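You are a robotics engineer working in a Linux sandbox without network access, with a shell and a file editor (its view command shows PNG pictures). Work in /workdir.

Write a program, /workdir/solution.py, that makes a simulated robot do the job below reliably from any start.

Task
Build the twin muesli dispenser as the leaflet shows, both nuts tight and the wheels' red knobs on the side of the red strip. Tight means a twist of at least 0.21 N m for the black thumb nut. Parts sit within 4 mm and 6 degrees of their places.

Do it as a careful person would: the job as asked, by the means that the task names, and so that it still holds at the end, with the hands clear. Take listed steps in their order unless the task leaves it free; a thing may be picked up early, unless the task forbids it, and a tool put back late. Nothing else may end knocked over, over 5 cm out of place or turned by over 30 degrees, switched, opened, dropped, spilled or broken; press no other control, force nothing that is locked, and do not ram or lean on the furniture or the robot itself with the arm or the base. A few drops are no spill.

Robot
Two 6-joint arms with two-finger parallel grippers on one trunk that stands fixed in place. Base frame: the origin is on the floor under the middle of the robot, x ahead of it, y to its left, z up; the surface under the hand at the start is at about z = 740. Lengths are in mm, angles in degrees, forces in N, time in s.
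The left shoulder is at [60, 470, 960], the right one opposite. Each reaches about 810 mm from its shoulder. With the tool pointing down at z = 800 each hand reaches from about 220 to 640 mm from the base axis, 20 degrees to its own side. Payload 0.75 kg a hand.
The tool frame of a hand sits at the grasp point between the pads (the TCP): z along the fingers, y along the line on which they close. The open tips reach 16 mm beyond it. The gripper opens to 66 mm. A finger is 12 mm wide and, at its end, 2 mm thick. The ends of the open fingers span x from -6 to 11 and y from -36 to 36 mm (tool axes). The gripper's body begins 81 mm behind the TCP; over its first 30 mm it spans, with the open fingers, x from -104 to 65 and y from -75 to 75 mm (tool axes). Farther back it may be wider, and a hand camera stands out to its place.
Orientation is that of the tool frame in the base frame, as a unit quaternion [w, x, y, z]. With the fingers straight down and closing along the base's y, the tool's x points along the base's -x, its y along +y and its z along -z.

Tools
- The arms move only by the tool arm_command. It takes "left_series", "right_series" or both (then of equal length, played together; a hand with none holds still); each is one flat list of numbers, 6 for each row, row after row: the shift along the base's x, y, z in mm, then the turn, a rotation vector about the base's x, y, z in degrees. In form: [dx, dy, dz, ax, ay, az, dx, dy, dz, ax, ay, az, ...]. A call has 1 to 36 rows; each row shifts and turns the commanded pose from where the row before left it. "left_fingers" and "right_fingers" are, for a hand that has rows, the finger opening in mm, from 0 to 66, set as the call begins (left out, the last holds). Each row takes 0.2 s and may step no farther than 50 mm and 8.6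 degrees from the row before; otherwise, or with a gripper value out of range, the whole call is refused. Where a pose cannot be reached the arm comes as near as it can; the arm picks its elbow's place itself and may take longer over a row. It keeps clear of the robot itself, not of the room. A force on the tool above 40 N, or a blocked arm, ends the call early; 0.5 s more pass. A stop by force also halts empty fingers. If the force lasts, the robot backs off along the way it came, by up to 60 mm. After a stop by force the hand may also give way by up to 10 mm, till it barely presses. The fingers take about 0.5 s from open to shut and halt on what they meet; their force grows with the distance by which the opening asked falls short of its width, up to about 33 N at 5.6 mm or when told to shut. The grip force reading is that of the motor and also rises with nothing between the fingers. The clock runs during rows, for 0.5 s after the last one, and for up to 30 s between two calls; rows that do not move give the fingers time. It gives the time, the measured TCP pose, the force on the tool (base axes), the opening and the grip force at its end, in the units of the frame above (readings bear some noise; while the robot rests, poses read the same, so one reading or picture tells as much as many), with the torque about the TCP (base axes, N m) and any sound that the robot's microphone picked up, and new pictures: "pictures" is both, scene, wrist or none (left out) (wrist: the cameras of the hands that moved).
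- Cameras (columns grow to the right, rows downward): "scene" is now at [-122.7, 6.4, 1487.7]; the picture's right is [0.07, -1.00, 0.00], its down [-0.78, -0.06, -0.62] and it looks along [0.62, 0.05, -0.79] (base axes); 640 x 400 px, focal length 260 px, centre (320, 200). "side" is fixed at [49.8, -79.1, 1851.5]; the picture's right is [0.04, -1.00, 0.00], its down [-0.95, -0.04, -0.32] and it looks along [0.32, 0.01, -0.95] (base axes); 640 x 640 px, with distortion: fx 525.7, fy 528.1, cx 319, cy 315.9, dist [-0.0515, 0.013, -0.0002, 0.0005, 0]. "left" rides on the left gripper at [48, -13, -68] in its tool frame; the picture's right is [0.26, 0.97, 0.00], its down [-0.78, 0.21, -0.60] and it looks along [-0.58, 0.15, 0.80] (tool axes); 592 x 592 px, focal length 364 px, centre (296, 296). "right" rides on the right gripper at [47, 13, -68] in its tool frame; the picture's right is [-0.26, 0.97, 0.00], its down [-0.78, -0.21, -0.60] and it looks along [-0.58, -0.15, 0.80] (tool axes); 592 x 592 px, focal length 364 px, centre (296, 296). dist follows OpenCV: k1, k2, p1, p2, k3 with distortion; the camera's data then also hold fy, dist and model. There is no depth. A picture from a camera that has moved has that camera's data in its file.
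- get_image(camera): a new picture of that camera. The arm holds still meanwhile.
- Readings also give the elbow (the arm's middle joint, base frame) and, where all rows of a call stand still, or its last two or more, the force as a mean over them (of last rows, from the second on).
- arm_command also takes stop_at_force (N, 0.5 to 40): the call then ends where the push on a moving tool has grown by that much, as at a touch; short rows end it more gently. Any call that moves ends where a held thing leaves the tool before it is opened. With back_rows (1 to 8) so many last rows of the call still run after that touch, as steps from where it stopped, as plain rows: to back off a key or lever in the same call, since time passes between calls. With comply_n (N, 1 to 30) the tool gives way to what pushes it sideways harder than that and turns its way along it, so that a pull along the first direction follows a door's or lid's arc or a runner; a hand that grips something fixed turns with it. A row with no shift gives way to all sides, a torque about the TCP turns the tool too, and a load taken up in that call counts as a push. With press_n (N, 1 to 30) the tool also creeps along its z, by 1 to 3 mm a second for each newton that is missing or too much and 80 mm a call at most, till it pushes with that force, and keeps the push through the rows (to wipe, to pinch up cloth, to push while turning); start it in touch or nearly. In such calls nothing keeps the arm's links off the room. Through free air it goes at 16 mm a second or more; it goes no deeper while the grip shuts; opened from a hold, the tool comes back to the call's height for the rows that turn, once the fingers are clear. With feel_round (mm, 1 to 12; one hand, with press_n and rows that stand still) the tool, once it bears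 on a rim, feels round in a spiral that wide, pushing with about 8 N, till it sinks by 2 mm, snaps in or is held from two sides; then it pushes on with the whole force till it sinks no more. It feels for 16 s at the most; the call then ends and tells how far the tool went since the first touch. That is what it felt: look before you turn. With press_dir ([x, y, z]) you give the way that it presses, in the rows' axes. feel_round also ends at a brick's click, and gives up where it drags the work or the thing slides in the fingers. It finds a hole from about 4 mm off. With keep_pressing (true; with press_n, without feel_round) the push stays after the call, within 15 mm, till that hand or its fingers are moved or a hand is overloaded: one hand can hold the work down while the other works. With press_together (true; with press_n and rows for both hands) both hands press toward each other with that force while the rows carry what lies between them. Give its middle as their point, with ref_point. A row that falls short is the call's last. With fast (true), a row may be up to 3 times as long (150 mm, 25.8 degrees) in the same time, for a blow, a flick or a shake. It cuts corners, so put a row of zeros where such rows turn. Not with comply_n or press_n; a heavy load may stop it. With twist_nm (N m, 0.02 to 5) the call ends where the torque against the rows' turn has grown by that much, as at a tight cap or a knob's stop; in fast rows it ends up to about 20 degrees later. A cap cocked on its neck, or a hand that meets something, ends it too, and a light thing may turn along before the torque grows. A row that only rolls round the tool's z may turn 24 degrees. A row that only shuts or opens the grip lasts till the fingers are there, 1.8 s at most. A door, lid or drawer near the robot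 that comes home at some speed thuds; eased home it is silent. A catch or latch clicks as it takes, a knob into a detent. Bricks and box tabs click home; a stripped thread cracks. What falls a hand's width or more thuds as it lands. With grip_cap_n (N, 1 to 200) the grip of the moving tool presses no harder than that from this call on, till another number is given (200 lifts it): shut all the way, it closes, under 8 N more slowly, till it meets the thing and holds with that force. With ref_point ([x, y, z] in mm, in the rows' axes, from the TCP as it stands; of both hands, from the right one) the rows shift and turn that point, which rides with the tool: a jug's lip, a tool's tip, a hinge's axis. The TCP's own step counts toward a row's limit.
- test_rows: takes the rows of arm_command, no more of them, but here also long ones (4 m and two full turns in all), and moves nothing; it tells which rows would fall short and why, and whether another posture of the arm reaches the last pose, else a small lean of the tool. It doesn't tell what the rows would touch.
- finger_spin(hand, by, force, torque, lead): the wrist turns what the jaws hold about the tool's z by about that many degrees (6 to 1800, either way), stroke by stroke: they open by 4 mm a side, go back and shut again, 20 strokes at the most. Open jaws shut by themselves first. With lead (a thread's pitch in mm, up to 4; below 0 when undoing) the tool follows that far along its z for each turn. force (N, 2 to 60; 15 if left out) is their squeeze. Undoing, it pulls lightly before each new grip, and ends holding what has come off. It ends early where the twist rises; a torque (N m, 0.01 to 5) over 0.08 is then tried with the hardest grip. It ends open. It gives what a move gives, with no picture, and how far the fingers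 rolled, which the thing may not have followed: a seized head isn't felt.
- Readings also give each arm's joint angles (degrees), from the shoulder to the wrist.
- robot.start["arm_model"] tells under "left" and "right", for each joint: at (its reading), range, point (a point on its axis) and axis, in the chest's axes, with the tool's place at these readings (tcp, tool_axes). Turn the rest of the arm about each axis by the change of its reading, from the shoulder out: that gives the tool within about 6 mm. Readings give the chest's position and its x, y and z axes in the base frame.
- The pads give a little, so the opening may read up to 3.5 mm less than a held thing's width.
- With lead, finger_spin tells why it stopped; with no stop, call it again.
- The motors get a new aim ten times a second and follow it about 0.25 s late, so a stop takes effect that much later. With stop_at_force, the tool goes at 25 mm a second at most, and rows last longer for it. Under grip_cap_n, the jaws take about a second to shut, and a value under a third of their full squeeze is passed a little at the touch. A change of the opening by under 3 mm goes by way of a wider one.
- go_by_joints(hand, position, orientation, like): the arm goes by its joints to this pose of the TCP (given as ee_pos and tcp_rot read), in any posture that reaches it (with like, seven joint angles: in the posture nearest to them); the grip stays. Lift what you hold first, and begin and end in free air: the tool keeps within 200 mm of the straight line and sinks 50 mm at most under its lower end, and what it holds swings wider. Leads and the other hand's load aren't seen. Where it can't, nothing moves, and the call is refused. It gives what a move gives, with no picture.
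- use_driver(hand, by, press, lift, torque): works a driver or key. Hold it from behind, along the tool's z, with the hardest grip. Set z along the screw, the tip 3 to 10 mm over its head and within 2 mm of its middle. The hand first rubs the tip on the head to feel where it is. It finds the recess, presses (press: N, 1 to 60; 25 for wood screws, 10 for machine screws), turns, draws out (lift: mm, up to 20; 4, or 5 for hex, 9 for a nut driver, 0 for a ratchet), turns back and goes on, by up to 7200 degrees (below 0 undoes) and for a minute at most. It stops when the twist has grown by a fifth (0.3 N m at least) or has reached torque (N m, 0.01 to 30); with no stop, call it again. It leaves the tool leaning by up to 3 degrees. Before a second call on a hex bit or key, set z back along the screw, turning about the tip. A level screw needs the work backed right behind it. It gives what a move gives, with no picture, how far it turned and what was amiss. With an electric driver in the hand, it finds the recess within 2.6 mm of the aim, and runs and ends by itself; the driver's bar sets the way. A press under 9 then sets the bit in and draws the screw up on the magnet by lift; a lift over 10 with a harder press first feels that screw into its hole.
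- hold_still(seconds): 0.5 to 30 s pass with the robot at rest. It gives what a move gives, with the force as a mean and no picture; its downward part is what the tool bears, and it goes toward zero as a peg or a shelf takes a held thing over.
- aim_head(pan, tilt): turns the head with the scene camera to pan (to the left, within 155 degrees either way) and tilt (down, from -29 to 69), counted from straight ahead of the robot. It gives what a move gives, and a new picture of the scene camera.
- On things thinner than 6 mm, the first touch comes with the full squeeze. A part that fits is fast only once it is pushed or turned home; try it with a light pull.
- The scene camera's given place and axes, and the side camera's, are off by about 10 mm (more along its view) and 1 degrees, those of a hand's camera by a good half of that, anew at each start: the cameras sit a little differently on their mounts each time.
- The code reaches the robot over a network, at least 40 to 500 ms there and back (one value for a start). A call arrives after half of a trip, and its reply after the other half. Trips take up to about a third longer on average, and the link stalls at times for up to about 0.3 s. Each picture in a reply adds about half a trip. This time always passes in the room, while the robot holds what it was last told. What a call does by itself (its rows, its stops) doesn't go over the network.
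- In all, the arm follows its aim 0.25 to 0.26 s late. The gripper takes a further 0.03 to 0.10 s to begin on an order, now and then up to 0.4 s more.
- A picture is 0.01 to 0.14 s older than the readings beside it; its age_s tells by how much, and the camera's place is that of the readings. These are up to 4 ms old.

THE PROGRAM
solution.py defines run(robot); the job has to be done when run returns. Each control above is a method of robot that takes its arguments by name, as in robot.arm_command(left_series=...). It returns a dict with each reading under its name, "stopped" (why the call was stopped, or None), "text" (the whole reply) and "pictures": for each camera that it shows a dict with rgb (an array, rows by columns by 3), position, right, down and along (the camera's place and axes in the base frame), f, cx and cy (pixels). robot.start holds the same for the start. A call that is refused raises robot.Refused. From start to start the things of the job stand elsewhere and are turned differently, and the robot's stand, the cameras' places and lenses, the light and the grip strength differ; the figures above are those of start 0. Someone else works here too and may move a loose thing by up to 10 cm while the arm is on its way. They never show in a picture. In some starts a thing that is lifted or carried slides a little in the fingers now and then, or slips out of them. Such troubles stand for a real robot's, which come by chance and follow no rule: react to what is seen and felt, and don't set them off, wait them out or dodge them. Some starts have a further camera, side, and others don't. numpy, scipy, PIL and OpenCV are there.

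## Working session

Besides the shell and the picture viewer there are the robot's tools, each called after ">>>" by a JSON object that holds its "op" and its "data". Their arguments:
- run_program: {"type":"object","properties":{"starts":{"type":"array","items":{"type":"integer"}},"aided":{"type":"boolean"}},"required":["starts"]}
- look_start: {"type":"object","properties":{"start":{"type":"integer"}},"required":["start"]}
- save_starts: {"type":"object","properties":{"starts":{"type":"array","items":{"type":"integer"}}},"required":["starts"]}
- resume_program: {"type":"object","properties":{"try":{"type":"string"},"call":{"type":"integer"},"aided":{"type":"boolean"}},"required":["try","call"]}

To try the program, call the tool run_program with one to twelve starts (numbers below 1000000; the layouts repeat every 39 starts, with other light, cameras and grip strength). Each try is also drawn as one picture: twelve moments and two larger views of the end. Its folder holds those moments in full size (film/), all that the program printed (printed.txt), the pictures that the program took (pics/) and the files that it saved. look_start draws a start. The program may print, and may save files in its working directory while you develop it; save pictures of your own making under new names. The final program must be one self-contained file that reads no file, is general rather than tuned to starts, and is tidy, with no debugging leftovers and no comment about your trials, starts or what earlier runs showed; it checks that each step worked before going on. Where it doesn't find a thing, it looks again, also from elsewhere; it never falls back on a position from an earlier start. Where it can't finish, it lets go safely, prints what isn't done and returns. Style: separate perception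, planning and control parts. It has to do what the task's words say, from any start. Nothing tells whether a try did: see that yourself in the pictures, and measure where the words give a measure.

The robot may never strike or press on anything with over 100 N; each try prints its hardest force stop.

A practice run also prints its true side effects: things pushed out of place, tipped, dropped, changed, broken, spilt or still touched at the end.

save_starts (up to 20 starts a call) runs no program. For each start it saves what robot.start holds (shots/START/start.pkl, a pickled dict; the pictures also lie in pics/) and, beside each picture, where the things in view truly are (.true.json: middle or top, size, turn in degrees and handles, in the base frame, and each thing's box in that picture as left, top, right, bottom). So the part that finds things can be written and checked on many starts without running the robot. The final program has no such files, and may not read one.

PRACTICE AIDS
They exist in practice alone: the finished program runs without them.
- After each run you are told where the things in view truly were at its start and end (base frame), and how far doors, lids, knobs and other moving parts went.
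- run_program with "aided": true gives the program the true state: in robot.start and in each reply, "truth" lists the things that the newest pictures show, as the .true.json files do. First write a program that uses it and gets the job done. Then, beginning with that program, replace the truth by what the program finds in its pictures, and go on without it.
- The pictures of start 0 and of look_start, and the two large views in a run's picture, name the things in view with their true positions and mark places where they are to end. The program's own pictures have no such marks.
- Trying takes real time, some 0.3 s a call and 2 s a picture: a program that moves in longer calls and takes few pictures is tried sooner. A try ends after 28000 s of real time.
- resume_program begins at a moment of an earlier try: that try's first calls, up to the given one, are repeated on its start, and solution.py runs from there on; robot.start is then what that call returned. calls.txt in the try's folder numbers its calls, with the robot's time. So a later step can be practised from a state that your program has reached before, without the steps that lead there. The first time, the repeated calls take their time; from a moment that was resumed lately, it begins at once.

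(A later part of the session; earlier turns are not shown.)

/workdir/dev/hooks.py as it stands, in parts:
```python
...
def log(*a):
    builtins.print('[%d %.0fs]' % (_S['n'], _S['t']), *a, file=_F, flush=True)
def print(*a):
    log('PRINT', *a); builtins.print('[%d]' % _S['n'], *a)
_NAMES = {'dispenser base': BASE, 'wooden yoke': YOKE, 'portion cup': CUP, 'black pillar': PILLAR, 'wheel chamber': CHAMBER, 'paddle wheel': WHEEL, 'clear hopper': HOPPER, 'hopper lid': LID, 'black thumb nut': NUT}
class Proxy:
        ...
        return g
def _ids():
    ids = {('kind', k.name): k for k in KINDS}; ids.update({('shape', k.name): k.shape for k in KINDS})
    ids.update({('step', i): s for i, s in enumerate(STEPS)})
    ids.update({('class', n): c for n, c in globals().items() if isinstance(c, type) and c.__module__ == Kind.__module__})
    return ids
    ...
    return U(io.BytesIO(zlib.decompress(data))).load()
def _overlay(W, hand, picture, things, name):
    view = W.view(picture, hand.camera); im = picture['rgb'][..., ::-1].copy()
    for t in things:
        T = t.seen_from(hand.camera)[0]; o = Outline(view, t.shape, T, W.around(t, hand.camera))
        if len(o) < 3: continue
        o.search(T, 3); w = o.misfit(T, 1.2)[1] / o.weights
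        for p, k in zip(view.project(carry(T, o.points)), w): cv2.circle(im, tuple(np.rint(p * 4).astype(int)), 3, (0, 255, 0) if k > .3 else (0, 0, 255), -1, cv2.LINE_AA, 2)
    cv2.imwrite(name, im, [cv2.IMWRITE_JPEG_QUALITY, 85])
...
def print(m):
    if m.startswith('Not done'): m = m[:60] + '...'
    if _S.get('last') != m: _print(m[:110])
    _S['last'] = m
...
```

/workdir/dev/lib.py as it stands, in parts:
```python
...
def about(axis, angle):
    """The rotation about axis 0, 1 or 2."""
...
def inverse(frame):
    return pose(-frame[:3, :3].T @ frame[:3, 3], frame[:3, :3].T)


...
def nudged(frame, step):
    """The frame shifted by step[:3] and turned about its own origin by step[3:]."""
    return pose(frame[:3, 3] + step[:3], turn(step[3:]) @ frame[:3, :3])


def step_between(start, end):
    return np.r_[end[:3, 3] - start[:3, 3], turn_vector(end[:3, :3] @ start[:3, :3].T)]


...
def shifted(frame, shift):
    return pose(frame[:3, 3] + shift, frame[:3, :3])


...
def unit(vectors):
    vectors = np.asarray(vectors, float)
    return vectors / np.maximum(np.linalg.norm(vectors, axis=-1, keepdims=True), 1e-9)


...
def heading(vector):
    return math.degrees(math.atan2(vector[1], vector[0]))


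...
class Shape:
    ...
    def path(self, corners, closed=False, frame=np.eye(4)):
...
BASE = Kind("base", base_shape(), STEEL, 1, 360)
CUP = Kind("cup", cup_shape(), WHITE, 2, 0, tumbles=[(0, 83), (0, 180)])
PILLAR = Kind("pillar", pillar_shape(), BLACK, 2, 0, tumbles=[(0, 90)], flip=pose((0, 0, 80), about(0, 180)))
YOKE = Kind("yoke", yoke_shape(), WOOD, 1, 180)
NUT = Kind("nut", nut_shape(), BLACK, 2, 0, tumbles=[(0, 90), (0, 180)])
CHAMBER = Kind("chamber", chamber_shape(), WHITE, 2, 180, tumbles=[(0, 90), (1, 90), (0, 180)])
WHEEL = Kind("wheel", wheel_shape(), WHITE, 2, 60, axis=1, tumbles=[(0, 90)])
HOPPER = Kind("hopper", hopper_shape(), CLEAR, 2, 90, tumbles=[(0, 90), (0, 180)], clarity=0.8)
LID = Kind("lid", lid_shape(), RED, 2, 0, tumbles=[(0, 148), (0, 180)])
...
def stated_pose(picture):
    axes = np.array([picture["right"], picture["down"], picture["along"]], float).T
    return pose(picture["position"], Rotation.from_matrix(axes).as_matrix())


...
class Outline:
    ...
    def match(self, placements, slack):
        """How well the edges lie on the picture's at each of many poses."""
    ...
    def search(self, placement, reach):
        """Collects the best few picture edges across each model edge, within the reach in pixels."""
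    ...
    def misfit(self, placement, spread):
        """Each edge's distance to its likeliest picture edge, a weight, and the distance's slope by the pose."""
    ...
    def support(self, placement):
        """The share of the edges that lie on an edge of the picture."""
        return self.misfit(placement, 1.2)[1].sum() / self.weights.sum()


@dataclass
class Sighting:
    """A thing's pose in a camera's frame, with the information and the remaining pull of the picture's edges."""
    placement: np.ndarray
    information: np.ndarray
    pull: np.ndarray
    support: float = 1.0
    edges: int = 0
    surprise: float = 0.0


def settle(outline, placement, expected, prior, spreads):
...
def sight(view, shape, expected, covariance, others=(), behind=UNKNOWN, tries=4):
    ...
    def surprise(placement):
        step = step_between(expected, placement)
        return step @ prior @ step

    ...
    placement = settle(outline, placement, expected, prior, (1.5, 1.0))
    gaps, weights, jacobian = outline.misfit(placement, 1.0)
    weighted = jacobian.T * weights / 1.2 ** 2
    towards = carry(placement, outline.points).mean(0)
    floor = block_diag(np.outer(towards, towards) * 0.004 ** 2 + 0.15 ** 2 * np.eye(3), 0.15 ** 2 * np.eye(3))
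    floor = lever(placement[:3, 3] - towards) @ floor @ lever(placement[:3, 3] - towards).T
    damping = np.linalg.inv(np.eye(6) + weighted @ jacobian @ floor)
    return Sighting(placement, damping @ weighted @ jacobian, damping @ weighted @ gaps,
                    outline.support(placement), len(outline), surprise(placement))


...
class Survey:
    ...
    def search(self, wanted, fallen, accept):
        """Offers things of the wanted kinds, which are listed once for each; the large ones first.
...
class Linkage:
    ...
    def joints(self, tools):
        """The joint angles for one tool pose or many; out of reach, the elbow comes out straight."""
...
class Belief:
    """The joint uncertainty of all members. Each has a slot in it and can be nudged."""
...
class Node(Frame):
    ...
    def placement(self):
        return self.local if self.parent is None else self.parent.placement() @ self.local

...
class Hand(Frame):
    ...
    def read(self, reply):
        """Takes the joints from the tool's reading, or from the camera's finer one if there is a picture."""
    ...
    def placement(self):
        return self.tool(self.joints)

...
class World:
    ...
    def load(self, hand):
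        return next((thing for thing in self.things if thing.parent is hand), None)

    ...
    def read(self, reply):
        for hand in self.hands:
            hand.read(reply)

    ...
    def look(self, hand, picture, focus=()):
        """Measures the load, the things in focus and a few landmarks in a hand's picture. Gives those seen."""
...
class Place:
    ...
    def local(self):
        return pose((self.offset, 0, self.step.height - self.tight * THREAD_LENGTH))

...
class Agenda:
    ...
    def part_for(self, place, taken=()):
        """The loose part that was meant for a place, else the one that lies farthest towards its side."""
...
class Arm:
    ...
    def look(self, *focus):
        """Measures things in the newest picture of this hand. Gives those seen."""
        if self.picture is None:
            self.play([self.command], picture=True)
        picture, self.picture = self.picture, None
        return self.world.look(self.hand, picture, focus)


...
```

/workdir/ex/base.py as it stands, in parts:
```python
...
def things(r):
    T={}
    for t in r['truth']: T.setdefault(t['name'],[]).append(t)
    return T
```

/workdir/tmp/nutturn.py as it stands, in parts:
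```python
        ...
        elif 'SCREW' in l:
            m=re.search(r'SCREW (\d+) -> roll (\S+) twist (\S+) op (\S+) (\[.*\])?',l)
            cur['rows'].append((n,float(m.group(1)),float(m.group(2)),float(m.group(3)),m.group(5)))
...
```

```bash
cd /workdir && cat > dev/replay.py <<'E'
import sys,re,json,glob,os,pickle,functools
import lib
from lib import *
_src=open('/workdir/dev/hooks.py').read()
_ns=vars(lib); exec('import pickle,io,zlib\n'+_src[_src.index('def _ids():'):_src.index('def _overlay')],_ns)
np.set_printoptions(linewidth=200,suppress=True,precision=2)
NAMES={'dispenser base':BASE,'wooden yoke':YOKE,'portion cup':CUP,'black pillar':PILLAR,'wheel chamber':CHAMBER,'paddle wheel':WHEEL,'clear hopper':HOPPER,'hopper lid':LID,'black thumb nut':NUT}
def state(run,n): return _ns['_load'](open(f'/workdir/runs/{run}/state{n:03d}.bin','rb').read(),None)
@functools.cache
def loglines(run):
    out=[]
    for l in open(f'/workdir/runs/{run}/log.txt'):
        m=re.match(r'\[(\d+) ',l)
        if m: out.append((int(m.group(1)),l))
    return out
def picture(run,n):
    l=[l for k,l in loglines(run) if k==n and ' look ' in l][0]; name='left' if ' look l' in l else 'right'
    op=float(re.search(r' op (\S+)',l).group(1))
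    o=cv2.resize(cv2.imread(f'/workdir/runs/{run}/o{n:03d}.jpg'),(148,148),interpolation=cv2.INTER_AREA).astype(float)
    fs=[f for f in glob.glob(f'/workdir/runs/{run}/pics/*_{name}.png') if n-3<=int(os.path.basename(f)[:3])<=n*1.12+6]
    f=min(fs,key=lambda f:np.abs(cv2.resize(cv2.imread(f),(148,148),interpolation=cv2.INTER_AREA)-o).mean())
    p=json.load(open(f[:-3]+'json')); p['rgb']=cv2.imread(f)[...,::-1].copy()
    return name,p,op
def put(W,name,p,op):
    h=[h for h in W.hands if h.name==name][0]
    steps=[step_between(h.mounts[0],m) for m in h.mounts]
    h.joints=h.linkage.joints(stated_pose(p)@inverse(nudged(h.mounts[0],np.mean(steps,0)))); h.opening=op
    return h
def firsts(run):
    "state call, kind name, call of the first look after it"
    L=loglines(run)
    for i,(n,l) in enumerate(L):
        if 'STATE install' in l:
            k=[m for m,x in L[i:] if ' look ' in x][0]; kind=l.split('the ')[1].split()[0]
            yield n,kind,k,float(l.split(' at ')[1].split()[0])
E
python - <<'E'
import re
p='/workdir/src/30_edges.py'; s=open(p).read()
s=s.replace('''        return self.misfit(placement, 1.2)[1].sum() / self.weights.sum()
''','''        return self.misfit(placement, 1.2)[1].sum() / self.weights.sum()

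    def firmness(self, placement):
        """The same share among the edges that tell of a shift, for the direction in which it is least."""
        _, matched, jacobian = self.misfit(placement, 1.2)
        slopes = unit(jacobian[:, :3])
        found, wanted = ((slopes.T * weights) @ slopes + 2 * np.eye(3) for weights in (matched, self.weights))
        return np.linalg.eigvals(np.linalg.solve(wanted, found)).real.min()
''')
s=s.replace("    surprise: float = 0.0\n","    surprise: float = 0.0\n    firmness: float = 1.0\n")
s=s.replace("len(outline), surprise(placement))","len(outline), surprise(placement), outline.firmness(placement))")
open(p,'w').write(s)
E
grep -n "def unit" -A3 src/10_geometry.py; python dev/build.py; cat > dev/t_moved.py <<'E'
from replay import *
import copy
rng=np.random.default_rng(int(os.environ.get('SEED',0)))
rec=[]
_c=Belief.correct
def correct(self,node,camera,s):
    if isinstance(node,Thing): rec.append((node,s))
    return _c(self,node,camera,s)
Belief.correct=correct
World.survey=lambda *a:None
for run in sys.argv[1:]:
    for n,kind,k,off in firsts(run):
        J=state(run,n); W=J.world; name,p,op=picture(run,k); h=put(W,name,p,op)
        place=[q for q in J.agenda.places if q.step.kind.name==kind and q.offset==off][0]; th=J.agenda.part_for(place)
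        if th is None: continue
        i=W.things.index(th); rec.clear(); seen=W.look(h,p,[th]); true=th.placement()
        for t,s in rec: print('GOOD',run,n,t.kind.name,int(t is th),int(t.parent is not None),'%.2f %.2f %d %.0f'%(s.support,s.firmness,s.edges,s.surprise))
        if th not in seen: print('UNSEEN',run,n,kind); continue
        for trial in range(14 if kind=='yoke' else 3):
            J=state(run,n); W=J.world; h=put(W,name,p,op); th=W.things[i]
            d=rng.uniform(8,60); a=rng.uniform(0,360)
            if kind=='yoke' or trial==0: a=heading(th.local[:,0])+180*rng.integers(2)+rng.normal(0,3)+(90*rng.integers(2) if kind!='yoke' else 0)
            th.local=shifted(th.local,about(2,a)[:,0]*d); rec.clear(); seen=W.look(h,p,[th])
            e=np.linalg.norm((th.placement()-true)[:3,3])
            if th in seen and e>2.5:
                s=[s for t,s in rec if t is th][0]; print('WRONG',run,n,kind,'moved %.0f err %.0f'%(d,e),'%.2f %.2f %d %.0f'%(s.support,s.firmness,s.edges,s.surprise),flush=True)
            else: print('FINE',kind,int(th in seen),int(th.sure))
E
cd dev; export OMP_NUM_THREADS=1; (timeout 560 python t_moved.py 016_start14 016_start9 016_start13 016_start15 > ../tmp/mv1.txt 2>&1 &) ; timeout 560 python t_moved.py 016_start19 016_start21 016_start25 016_start46 > ../tmp/mv2.txt 2>&1; sleep 5; grep -h "WRONG\|UNSEEN\|Error" ../tmp/mv?.txt; grep -h FINE ../tmp/mv?.txt | sort | uniq -c
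```

```text
79:def unit(vectors):
80-    vectors = np.asarray(vectors, float)
81-    return vectors / np.maximum(np.linalg.norm(vectors, axis=-1, keepdims=True), 1e-9)
82-
UNSEEN 016_start14 29 cup
ValueError: min() iterable argument is empty
ValueError: min() iterable argument is empty
      3 FINE cup 0 0
```

```bash
cd /workdir && ls runs/016_start14/pics | sed -n '1,400p' | tr '\n' ' ' | cut -c1-900; echo; ls runs/016_start19/pics | wc -l; grep -c " look " runs/016_start19/log.txt; ls runs/016_start19/pics | tail -3;  grep -c GLIMPSE runs/016_start19/log.txt
```

```text
000_left.json 000_left.png 000_right.json 000_right.png 000_scene.json 000_scene.png 000_side.json 000_side.png 006_scene.json 006_scene.png 007_left.json 007_left.png 011_right.json 011_right.png 012_right.json 012_right.png 014_right.json 014_right.png 015_right.json 015_right.png 019_left.json 019_left.png 020_left.json 020_left.png 024_right.json 024_right.png 026_right.json 026_right.png 027_right.json 027_right.png 029_right.json 029_right.png 030_right.json 030_right.png 031_right.json 031_right.png 033_right.json 033_right.png 034_right.json 034_right.png 036_right.json 036_right.png 037_right.json 037_right.png 038_right.json 038_right.png 040_right.json 040_right.png 042_right.json 042_right.png 044_right.json 044_right.png 045_right.json 045_right.png 047_right.json 047_right.png 048_right.json 048_right.png 049_right.json 049_right.png 050_right.json 050_right.png 052_right.j

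604
281
479_left.png
481_right.json
481_right.png
1
```

```bash
cd /workdir && python - <<'E'
p='dev/replay.py'; s=open(p).read()
s=s.replace("if n-3<=int(os.path.basename(f)[:3])<=n*1.12+6]","if n-3<=int(os.path.basename(f)[:3])<=n*1.15+22]")
s=s.replace("f=min(fs,key=lambda f:np.abs(cv2.resize(cv2.imread(f),(148,148),interpolation=cv2.INTER_AREA)-o).mean())","f=min(fs,key=lambda f:np.abs(small(f)-o).mean())")
s=s.replace("def picture(run,n):","@functools.cache\ndef small(f): return cv2.resize(cv2.imread(f),(148,148),interpolation=cv2.INTER_AREA)\ndef picture(run,n):")
open(p,'w').write(s)
E
cd dev; export OMP_NUM_THREADS=1; (timeout 560 python t_moved.py 016_start14 016_start9 016_start13 016_start15 > ../tmp/mv1.txt 2>&1 &) ; timeout 560 python t_moved.py 016_start19 016_start21 016_start25 016_start46 > ../tmp/mv2.txt 2>&1; sleep 5; grep -h "WRONG\|UNSEEN\|Error" ../tmp/mv?.txt; grep -h FINE ../tmp/mv?.txt | sort | uniq -c
```

```text
UNSEEN 016_start14 29 cup
WRONG 016_start14 77 yoke moved 40 err 37 0.90 0.87 269 30
WRONG 016_start14 77 yoke moved 44 err 63 0.78 0.56 181 17
WRONG 016_start14 77 yoke moved 28 err 47 0.68 0.25 187 7
WRONG 016_start14 77 yoke moved 24 err 35 0.61 0.18 191 1
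WRONG 016_start14 77 yoke moved 57 err 62 0.79 0.58 181 3
WRONG 016_start14 77 yoke moved 39 err 61 0.79 0.57 181 13
WRONG 016_start14 77 yoke moved 54 err 62 0.79 0.58 181 2
WRONG 016_start14 77 yoke moved 54 err 61 0.79 0.58 181 11
WRONG 016_start14 77 yoke moved 31 err 37 0.90 0.87 269 10
WRONG 016_start14 77 yoke moved 11 err 25 0.61 0.33 204 10
WRONG 016_start14 77 yoke moved 38 err 37 0.90 0.87 269 12
WRONG 016_start14 77 yoke moved 41 err 38 0.90 0.87 269 17
IndexError: list index out of range
WRONG 016_start19 71 yoke moved 15 err 15 0.62 0.14 236 1
WRONG 016_start19 71 yoke moved 33 err 33 0.54 0.09 198 10
WRONG 016_start19 71 yoke moved 20 err 21 0.54 0.11 294 26
WRONG 016_start19 71 yoke moved 11 err 11 0.67 0.23 244 8
WRONG 016_start19 71 yoke moved 29 err 29 0.55 0.09 201 10
WRONG 016_start19 71 yoke moved 34 err 38 0.56 0.21 196 2
UNSEEN 016_start19 331 chamber
UNSEEN 016_start21 89 pillar
WRONG 016_start21 305 chamber moved 45 err 52 0.60 0.44 125 4
WRONG 016_start25 79 yoke moved 15 err 15 0.62 0.11 244 5
WRONG 016_start25 79 yoke moved 9 err 9 0.70 0.27 256 7
WRONG 016_start25 79 yoke moved 20 err 8 0.71 0.29 257 12
WRONG 016_start25 79 yoke moved 46 err 46 0.52 0.08 193 7
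WRONG 016_start25 79 yoke moved 30 err 31 0.56 0.07 207 20
WRONG 016_start25 79 yoke moved 19 err 8 0.71 0.29 257 9
WRONG 016_start46 58 yoke moved 23 err 23 0.59 0.13 199 1
WRONG 016_start46 58 yoke moved 31 err 32 0.53 0.10 195 15
WRONG 016_start46 58 yoke moved 20 err 20 0.60 0.12 202 24
WRONG 016_start46 58 yoke moved 22 err 21 0.53 0.12 284 26
WRONG 016_start46 58 yoke moved 41 err 40 0.51 0.08 189 4
WRONG 016_start46 58 yoke moved 15 err 15 0.61 0.13 219 2
WRONG 016_start46 274 chamber moved 43 err 52 0.60 0.44 113 10
     21 FINE chamber 0 0
      1 FINE chamber 0 1
      6 FINE chamber 1 1
     24 FINE cup 0 0
      3 FINE cup 1 1
     21 FINE hopper 0 0
      3 FINE hopper 1 1
     22 FINE lid 0 0
      2 FINE lid 1 1
     19 FINE nut 0 0
      3 FINE nut 0 1
      2 FINE nut 1 1
     26 FINE pillar 0 0
      1 FINE pillar 0 1
      3 FINE pillar 1 1
     21 FINE wheel 0 0
      6 FINE wheel 1 1
      3 FINE yoke 0 0
     31 FINE yoke 0 1
      6 FINE yoke 1 1
```

```bash
cd /workdir && cat > tmp/mvstat.py <<'E'
import sys,collections,numpy as np
D=collections.defaultdict(list)
for f in sys.argv[1:]:
    for l in open(f):
        w=l.split()
        if w[0]=='GOOD': D[w[3],w[4],w[5]].append([float(x) for x in w[6:10]]+[w[1],w[2]])
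for k in sorted(D):
    a=np.array([r[:4] for r in D[k]]); r=a[:,1]/a[:,0]
    print(k,len(a),'sup %.2f %.2f'%(a[:,0].min(),np.median(a[:,0])),'firm',np.sort(a[:,1])[:4],'med %.2f'%np.median(a[:,1]),'ratio',np.sort(r)[:4].round(2))
E
python tmp/mvstat.py tmp/mv?.txt; grep -h "GOOD.*yoke" tmp/mv?.txt | sort -k8 -n | head -8; grep "^\[33[1-5] " runs/016_start19/log.txt | cut -c1-200; grep "^\[\(89\|9[0-3]\) " runs/016_start21/log.txt | cut -c1-200;  grep "^\[\(29\|3[0-3]\) " runs/016_start14/log.txt | cut -c1-200
```

```text
('base', '0', '0') 25 sup 0.70 0.80 firm [0.54 0.65 0.67 0.69] med 0.78 ratio [0.76 0.81 0.84 0.91]
('chamber', '0', '0') 17 sup 0.58 0.84 firm [0.35 0.62 0.7  0.74] med 0.83 ratio [0.6  0.87 0.94 0.94]
('chamber', '0', '1') 3 sup 0.60 0.68 firm [0.51 0.67 0.76] med 0.67 ratio [0.85 0.89 0.99]
('chamber', '1', '0') 10 sup 0.75 0.89 firm [0.72 0.79 0.87 0.87] med 0.88 ratio [0.95 0.96 0.97 0.97]
('cup', '0', '1') 8 sup 0.66 0.78 firm [0.6  0.63 0.71 0.71] med 0.74 ratio [0.91 0.92 0.93 0.96]
('cup', '1', '0') 9 sup 0.70 0.75 firm [0.64 0.71 0.71 0.73] med 0.73 ratio [0.91 0.95 0.96 0.96]
('hopper', '0', '0') 31 sup 0.60 0.92 firm [0.42 0.58 0.59 0.61] med 0.72 ratio [0.7  0.7  0.72 0.72]
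('hopper', '0', '1') 1 sup 0.94 0.94 firm [0.73] med 0.73 ratio [0.78]
('hopper', '1', '0') 8 sup 0.70 0.82 firm [0.52 0.56 0.59 0.6 ] med 0.60 ratio [0.69 0.72 0.72 0.74]
('lid', '0', '0') 24 sup 0.57 0.86 firm [0.62 0.73 0.74 0.75] med 0.84 ratio [0.96 0.96 0.96 0.96]
('lid', '1', '0') 8 sup 0.76 0.82 firm [0.69 0.71 0.76 0.77] med 0.77 ratio [0.9  0.91 0.93 0.93]
('nut', '0', '0') 11 sup 0.77 0.84 firm [0.73 0.74 0.74 0.77] med 0.79 ratio [0.89 0.91 0.92 0.94]
('nut', '1', '0') 8 sup 0.69 0.71 firm [0.63 0.66 0.66 0.67] med 0.67 ratio [0.89 0.9  0.93 0.95]
('pillar', '0', '0') 4 sup 0.90 0.93 firm [0.86 0.88 0.96 0.97] med 0.92 ratio [0.96 0.98 1.   1.  ]
('pillar', '0', '1') 7 sup 0.88 0.91 firm [0.79 0.81 0.84 0.89] med 0.89 ratio [0.9  0.9  0.91 0.99]
('pillar', '1', '0') 10 sup 0.83 0.91 firm [0.81 0.87 0.88 0.89] med 0.90 ratio [0.97 0.97 0.98 0.99]
('wheel', '0', '0') 19 sup 0.64 0.75 firm [0.61 0.62 0.63 0.65] med 0.71 ratio [0.86 0.86 0.88 0.91]
('wheel', '1', '0') 9 sup 0.77 0.80 firm [0.74 0.76 0.76 0.77] med 0.77 ratio [0.95 0.95 0.96 0.96]
('yoke', '0', '0') 3 sup 0.96 0.96 firm [0.94 0.96 0.99] med 0.96 ratio [0.98 1.   1.01]
('yoke', '0', '1') 4 sup 0.74 0.82 firm [0.75 0.8  0.81 0.83] med 0.81 ratio [0.95 0.97 1.   1.01]
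('yoke', '1', '0') 5 sup 0.55 0.90 firm [0.29 0.68 0.7  0.91] med 0.70 ratio [0.53 0.78 0.87 0.99]
GOOD 016_start14 77 yoke 1 0 0.55 0.29 246 9
GOOD 016_start21 110 yoke 1 0 0.78 0.68 234 1
GOOD 016_start25 79 yoke 1 0 0.90 0.70 269 4
GOOD 016_start46 344 yoke 0 1 0.74 0.75 89 2
GOOD 016_start25 424 yoke 0 1 0.80 0.80 144 4
GOOD 016_start19 317 yoke 0 1 0.85 0.81 113 2
GOOD 016_start25 367 yoke 0 1 0.86 0.83 23 1
GOOD 016_start19 71 yoke 1 0 0.92 0.91 261 3
[331 1151s]  look l bas 0.85/70/1 cha 0.86/335/1 yok 0.87/188/1 hop 0.88/291/2 lid 0.82/28/0  F[ 3. -5. -0.] op 66.2 unsure ['chamber'] 0.9s
[331 1151s] PLACED chamber  [ 0.9 -0.6 -0.   0.1 -0.2 -0. ]
[331 1151s] STATE install the chamber at +50 mm along the base
[333 1161s]  look r hop 0.60/156/1 cha 0.89/339/9  F[-2. -1. -2.] op 65.9  6.7s
[334 1169s]  look r cha 0.89/339/0 hop 0.60/149/0  F[3. 0. 0.] op 65.9  0.2s
[334 1169s] PICK chamber right [ 610.6 -443.4  777. ] lean 0 tilt 10 drop 0.0 q [  1.3  37.   73.3   2.5  59.3 -15.7]
[335 1172s]  look r cha 0.86/350/1 hop 0.68/97/0  togo[  4.5   2.6 -25.6   0.1  -0.1   0.1] F[ 3.  0. -1.] op 65.9  0.2s
[89 415s] TEXT arm_command stops so far: 1, the hardest at 51 N | stopped: None
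[89 415s]  look l bas 0.69/243/5 yok 0.96/198/3 hop 0.95/280/3 cha 0.92/235/0 cup 0.67/150/0 whe 0.84/111/0 lid 0.77/93/0 nut 0.89/49/0 pil 0.73/55/1  togo[  -7.5 -110.1 -183.6   -8.6   -7.6   99.7] F
[89 415s] PREPARE None 5s
[89 415s] STATE install the pillar at +135 mm along the base
[90 427s] TEXT arm_command stops so far: 1, the hardest at 51 N | stopped: None
[91 433s] TEXT arm_command stops so far: 1, the hardest at 51 N | stopped: None
[91 433s]  look r bas 0.80/259/3 cha 0.84/288/1 cha 0.95/145/1 hop 0.98/183/0 WIDE(0.20) pil 0.64/70/6 cup 0.85/93/1 cup 0.79/48/0 yok 0.98/27/0  togo[  2.5   9.9 -55.6  17.5 -10.2  -0.3] F[-2. -2. -2
[92 437s] TEXT arm_command stops so far: 1, the hardest at 51 N | stopped: None
[92 437s]  look r bas 0.77/280/1 hop 1.03/312/0 cha 0.81/260/0 cha 0.93/113/1 pil 0.69/83/0 cup 0.81/89/1 cup 0.76/40/0  togo[  4.3   7.8 -56.1   8.5  -4.9   0. ] F[ 1.  0. -1.] op 43.9  1.0s
[92 437s] PICK pillar right [362.2 -32.5 780. ] lean 0 tilt 10 drop 0.0 q [54.7 31.9 80.   3.5 57.1 -0.4]
[93 441s] TEXT arm_command stops so far: 1, the hardest at 51 N | stopped: None
[93 441s]  look r bas 0.66/234/3 hop 1.03/339/1 cha 0.82/280/1 pil 0.69/88/0 cup 0.80/91/0 cha 0.96/46/0 cup 0.68/47/0  togo[  3.3   6.2 -23.7   0.5  -0.3  -0.1] F[-2. -2. -2.] op 43.9  0.7s
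[29 149s]  look r lid 0.82/178/1 hop 0.95/173/5 nut 0.74/98/5 yok 0.93/60/0 pil 0.74/82/0 MISS:cup1 whe 0.69/38/0  togo[ 13.  -28.8 -49.4   0.7   2.3  70.1] F[ 1.  1. -0.] op 47.9 unsure ['cup'] 0.8s
[29 149s] PLACED nut table [2.8 1.9 1.3 1.5 0.7 0.5]
[29 149s] PREPARE None 3s
[29 149s] STATE install the cup at -50 mm along the base
[30 157s]  look r cup 0.70/187/1  F[ 1.  1. -1.] op 66.3  0.6s
[31 159s]  look r cup 0.71/187/1  F[-0. -1. -2.] op 66.3  0.2s
[31 159s] PICK cup right [ 390.2 -458.2  761. ] lean 0 tilt 20 drop 0.0 q [ 16.4  10.7 127.6 -26.7  44.9 111.2]
[32 162s]  look r cup 0.64/186/2  togo[  3.5  -9.2 -27.2  -0.    0.1  -0. ] F[-2. -0. -0.] op 66.3  0.4s
[33 165s]  look r cup 0.63/171/2  togo[ 0.6 -0.2 -0.1 -0.  -0.1 -0.3] F[-1. -0. -1.] op 66.3  0.4s
```

```bash
cd /workdir && grep -c "inhand" runs/016_*/log.txt | tr '\n' ' '; echo; grep "inhand" runs/016_*/log.txt | grep -v "\*" | cut -c1-230; grep -B3 -A12 "chamber is not seen" runs/016_start15/log.txt | cut -c1-230; grep -B8 -A5 "Setback" runs/016_start21/log.txt | cut -c1-260
```

```text
runs/016_start11/log.txt:127 runs/016_start12/log.txt:45 runs/016_start13/log.txt:123 runs/016_start14/log.txt:33 runs/016_start15/log.txt:101 runs/016_start17/log.txt:43 runs/016_start19/log.txt:105 runs/016_start21/log.txt:91 runs/016_start25/log.txt:111 runs/016_start46/log.txt:85 runs/016_start47/log.txt:95 runs/016_start9/log.txt:102 
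runs/016_start11/log.txt:[28 153s]  look r bas 0.87/139/2 lid 0.74/30/0  off[ 1.   2.1  4.5  0.4 -0.5  0.3] inhand[ 0.7  1.1 -3.1 -0.7  1.7  0.1] F[-2. -1.  3.] op 52.1  1.1s
runs/016_start11/log.txt:[29 156s]  look r bas 0.85/175/15 lid 0.78/53/5  off[ 2.5  2.2 18.1  0.3 -0.6  0.1] inhand[ 0.7  1.1 -3.1 -0.7  1.7  0.1] F[5. 6. 0.] op 52.1  1.0s
runs/016_start11/log.txt:[43 210s]  look l bas 0.74/140/1 lid 0.86/147/1 cup 0.71/61/1 hop 0.86/103/1  off[-1.4  0.7 21.8  0.2  0.  -0.3] inhand[-0.  -0.3 -0.9 -0.2 -1.3 -0. ] F[-3.  2. -1.] op 50.9  1.4s
runs/016_start14/log.txt:[88 386s]  look r hop 0.75/232/2 whe 0.77/25/1  off[-2.4 -1.7 17.1 -0.4  0.7 -0.1] inhand[-0.4 -0.1 -0.2 -0.  -0.3 -0.1] F[-5. -3. -3.] op 57.5  2.0s
runs/016_start14/log.txt:[89 390s]  look r hop 0.78/224/0 whe 0.92/15/0  off[-0.4 -0.5 16.5 -0.2  0.   0.1] inhand[-0.4 -0.1 -0.2 -0.  -0.3 -0.1] F[ 7.  5. -0.] op 57.5  2.1s
runs/016_start14/log.txt:[90 395s]  look r cha 0.53/41/5 hop 0.67/234/4 whe 0.72/50/0  off[-1.7 -0.9 -1.7 -0.6  0.5  0.2] inhand[-0.4 -0.1 -0.2 -0.  -0.2 -0.1] F[ 8.  6. -2.] op 57.5  2.2s
runs/016_start15/log.txt:[32 157s]  look l cha 0.84/76/0  inhand[-4.5 -0.  -2.2 -0.  -0.1 -0.3] F[-1.  2. -1.] op 55.0  1.1s
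runs/016_start15/log.txt:[318 1152s]  look l hop 1.19/18/0  inhand[0.9 0.  0.4 0.  0.1 0.3] F[-3.  1. -1.] op 55.1  1.2s
runs/016_start15/log.txt:[319 1158s]  look l whe 0.77/54/1 bas 0.72/43/1 lid 0.70/13/1  off[ 0.5 -0.9 20.  -0.2 -0.4  0.3] inhand[0.9 0.  0.4 0.  0.1 0.3] F[-1. -0.  2.] op 54.8  1.4s
runs/016_start25/log.txt:[41 216s]  look l bas 0.86/172/2 pil 0.75/62/1 pil 0.82/43/1 cup 0.71/47/1 nut 0.82/18/1  off[-0.7 -1.8 23.1 -0.4 -0.1  0.1] inhand[ 0.2  0.2 -0.2 -0.  -0.2  0.2] F[ 0. -0. -2.] op 51.4  1.2s
runs/016_start25/log.txt:[42 219s]  look l bas 0.84/158/5 pil 0.76/70/1 pil 0.85/57/0 cup 0.67/46/1  off[ 0.5  2.1 12.2  0.3  0.   0.1] inhand[ 0.2  0.2 -0.3 -0.  -0.2  0.2] F[ 2. -3. -1.] op 51.4  1.1s
runs/016_start25/log.txt:[43 222s]  look l bas 0.85/156/4 pil 0.77/71/1 pil 0.79/56/1 cup 0.73/44/0  off[-0.6  0.9  9.7  0.2  0.   0.1] inhand[ 0.2  0.2 -0.2 -0.  -0.2  0.2] F[-3.  4. -0.] op 51.4  1.1s
[29 150s]  look l cha 0.85/211/2 cha 0.65/28/0  togo[-0.1  1.5 -0.8  0.3  0.3  0.1] F[ 5. -6. -1.] op 66.0  0.2s
[30 152s]  look l cha 0.78/211/1 cha 0.67/22/0  togo[ 1.   0.3  2.7 -0.   0.   0.2] F[ 8. -9. -2.] op 66.0  0.2s
[32 157s]  look l cha 0.84/76/0  inhand[-4.5 -0.  -2.2 -0.  -0.1 -0.3] F[-1.  2. -1.] op 55.0  1.1s
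[32 157s] PRINT Setback: the chamber is not seen in the hand.
[32 157s] STATE clear_hands
[33 168s]  look l WIDE(0.23) *cha 0.63/153/10 bas 0.67/193/1 yok 0.92/116/0 whe 0.68/128/2 cup 0.77/57/9 pil 0.77/27/0  inhand[ 3.  -0.5  2.9  0.4 14.7 -0. ] F[-3. -0. -2.] op 55.0  1.7s
[35 182s]  look l WIDE(0.52) *cha 0.56/142/3 hop 0.76/165/15 lid 0.84/47/5 pil 0.98/67/1  off[-2.9 -4.7 17.  -0.6  0.3  0.2] inhand[ 5.1  0.1 -0.   0.3 14.8 -0.2] F[ 0. -1. -2.] op 55.0  1.1s
[36 185s]  look l WIDE(0.56) *cha 0.80/167/9 hop 0.64/174/3 lid 0.82/55/1 pil 0.98/64/0  off[ 6.3 10.4  4.4 10.9 -6.5 -0.1] inhand[12.9 -0.   4.8  0.2  2.4 -0.5] F[-3.  3.  4.] op 55.0  0.9s
[37 190s]  look l *cha 0.85/167/0 hop 1.01/214/1 lid 0.81/47/1 pil 0.97/54/0  off[ 3.   1.6  0.6  0.1 -0.4  0.2] inhand[12.9 -0.1  4.7  0.1  2.4 -0.5] F[-1.  2.  4.] op 55.0  0.6s
[37 190s]   PRESS chamber to -1.5  -> h 0.6 
[39 196s]  look l hop 0.96/341/1 cha 0.89/224/1 lid 0.87/120/0 pil 0.98/67/0 whe 0.61/47/0  togo[ 14.3  27.4 -52.3  -2.1   1.6   0.1] F[ 3. -4. -1.] op 66.0  1.0s
[39 196s] PLACED chamber table [ 2.8  1.4  0.4 -0.   0.   0. ]
[41 205s] GLIMPSE ['chamber [482. 326. 777.] 0']
[41 205s]   TRUE [('wheel chamber', [475.0, 327.0, 777.0], 60.0, 0), ('wheel chamber', [621.0, -209.0, 777.0], -5.0, 0)]
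[42 211s]  look l bas 0.80/773/0 yok 0.88/203/0 hop 0.97/277/0 cha 0.79/194/0 pil 0.95/74/0 whe 0.85/62/0 nut 0.88/32/0 lid 0.63/24/0  F[ 6. -6.  1.] op 66.0 unsure ['chamber'] 1.4s
[44 222s]  look r bas 0.83/779/1 yok 0.77/195/0 hop 0.98/293/1 pil 0.95/77/0 cha 0.80/171/11  F[-6. -5. -3.] op 65.9  3.9s
[16 109s]  look l   F[13.  0.  2.] op 66.0 unsure ['nut'] 0.1s
[17 112s]  look l hop 0.75/135/0 pil 0.95/100/0 lid 0.53/21/0  F[ 4. -0. -0.] op 66.0 unsure ['nut'] 0.6s
[19 120s]  look r hop 0.68/262/2  F[-1. -0. -1.] op 65.9 unsure ['nut'] 0.5s
[20 124s]  look r hop 0.76/175/1 whe 0.84/70/0  F[5. 1. 1.] op 65.9 unsure ['nut'] 0.9s
[21 127s]  look r hop 0.88/480/1 lid 0.92/174/1 cup 0.86/135/0 whe 0.93/50/0  F[2. 1. 0.] op 65.9 unsure ['nut'] 0.8s
[22 132s]  look r bas 0.81/693/1 hop 0.96/269/0 hop 0.78/190/0 whe 0.89/174/1 cha 0.83/177/0 cha 0.89/144/0 cup 0.75/94/1 lid 0.86/96/0 pil 0.96/75/0 yok 0.96/47/0 pil 0.74/53/0 nut 0.82/74/0  F[ 1.  0. -1.] op 65.9  1.2s
[22 132s] PREPARE ('wheel', array([223.3, 316. , 758.7]), array([495. , 491.3, 758.7])) 17s
[24 161s]  look l MISS:whe1 yok 0.93/56/0  F[ 1.  1. -1.] op 58.2 unsure ['wheel'] 1.1s
[24 161s] PRINT Setback: the wheel is not where it was.
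[24 161s] STATE clear_hands
[26 170s] GLIMPSE ['wheel [302. 373. 759.] 0']
[26 170s]   TRUE [('paddle wheel', [294.0, 372.0, 758.0], -59.0, 0), ('paddle wheel', [335.0, -249.0, 758.0], -73.0, 0)]
[27 175s]  look l bas 0.88/771/0 yok 0.86/278/0 hop 0.97/240/0 cha 0.85/198/0 cha 0.91/123/0 cup 0.80/85/1 hop 0.85/61/0 pil 0.96/72/0 whe 0.79/53/0  F[ 1. -0.  1.] op 65.6 unsure ['wheel'] 1.7s
[29 186s]  look r bas 0.86/783/1 yok 0.77/223/1 hop 0.88/312/1 cha 0.91/117/0 cha 0.83/111/0 pil 0.96/100/0 cup 0.75/104/0 lid 0.83/99/0 pil 0.77/58/0 nut 0.77/42/0 whe 0.82/108/1  F[ 1.  2. -0.] op 65.9  1.6s
--
[72 350s]  look r pil 0.84/122/5  togo[-0.4  0.4 -2.5  0.   0.  -0. ] F[-5. -5. -1.] op 43.4  0.2s
[73 352s]  look r pil 0.85/122/1  togo[ 0.8  0.4  3.8  0.4 -0.4 -0. ] F[-4. -4. -2.] op 43.4  0.2s
[75 357s]  look r *pil 0.90/94/2 bas 0.89/22/0  inhand[-1.5  0.1 -3.3  0.1 -0.7  0. ] F[ 4.  2. -1.] op 22.6  0.7s
[76 362s]  look r *pil 0.88/92/0 bas 0.79/366/2 cup 0.83/180/1 cha 0.76/24/0 cha 0.89/145/1 cup 0.93/76/0  off[ -0.6   0.4 124.5  -0.1  -0.    0.1] inhand[-1.6  0.1 -3.3  0.1 -0.7  0. ] F[-1. -1.  0.] op 22.7  0.7s
[77 365s]  look r *pil 0.86/92/0 bas 0.81/362/1 cup 0.82/182/1 cha 0.80/52/1 cha 0.89/143/0 cup 0.92/63/0  off[ -0.3   0.3 113.6  -0.2   0.3   0. ] inhand[-1.6  0.1 -3.3  0.1 -0.6  0. ] F[ 2.  3. -0.] op 22.7  0.7s
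[78 368s]  look r *pil 0.89/92/0 bas 0.79/345/0 cup 0.80/181/0 cha 0.80/93/0 cha 0.91/130/0 cup 0.93/24/0  off[ -0.3  -0.6 100.9  -0.1   0.1   0.1] inhand[-1.6  0.1 -3.3  0.1 -0.6  0. ] F[ 1.  2. -0.] op 22.7  0.5s
[78 368s]   PRESS pillar to 101.2  -> h 100.9 [100.9 100.9]
[79 374s] TEXT arm_command stops so far: 1, the hardest at 51 N / stopped in row 19 (right hand): the force on the tool passed its limit at 51 N (the readings are from after the stop); the commanded pose is now the measured one | stopped: stopped in row 19 (ri
[79 374s] PRINT Setback: the right arm was stopped (stopped in row 19 (right hand): the force on the tool passed its limit at 
[79 374s] STATE clear_hands
[80 376s] TEXT arm_command stops so far: 1, the hardest at 51 N | stopped: None
[81 378s] TEXT go_by_joints stops so far: 1, the hardest at 51 N | stopped: None
[82 382s] TEXT arm_command stops so far: 1, the hardest at 51 N | stopped: None
[83 384s] TEXT aim_head stops so far: 1, the hardest at 51 N | stopped: None
```

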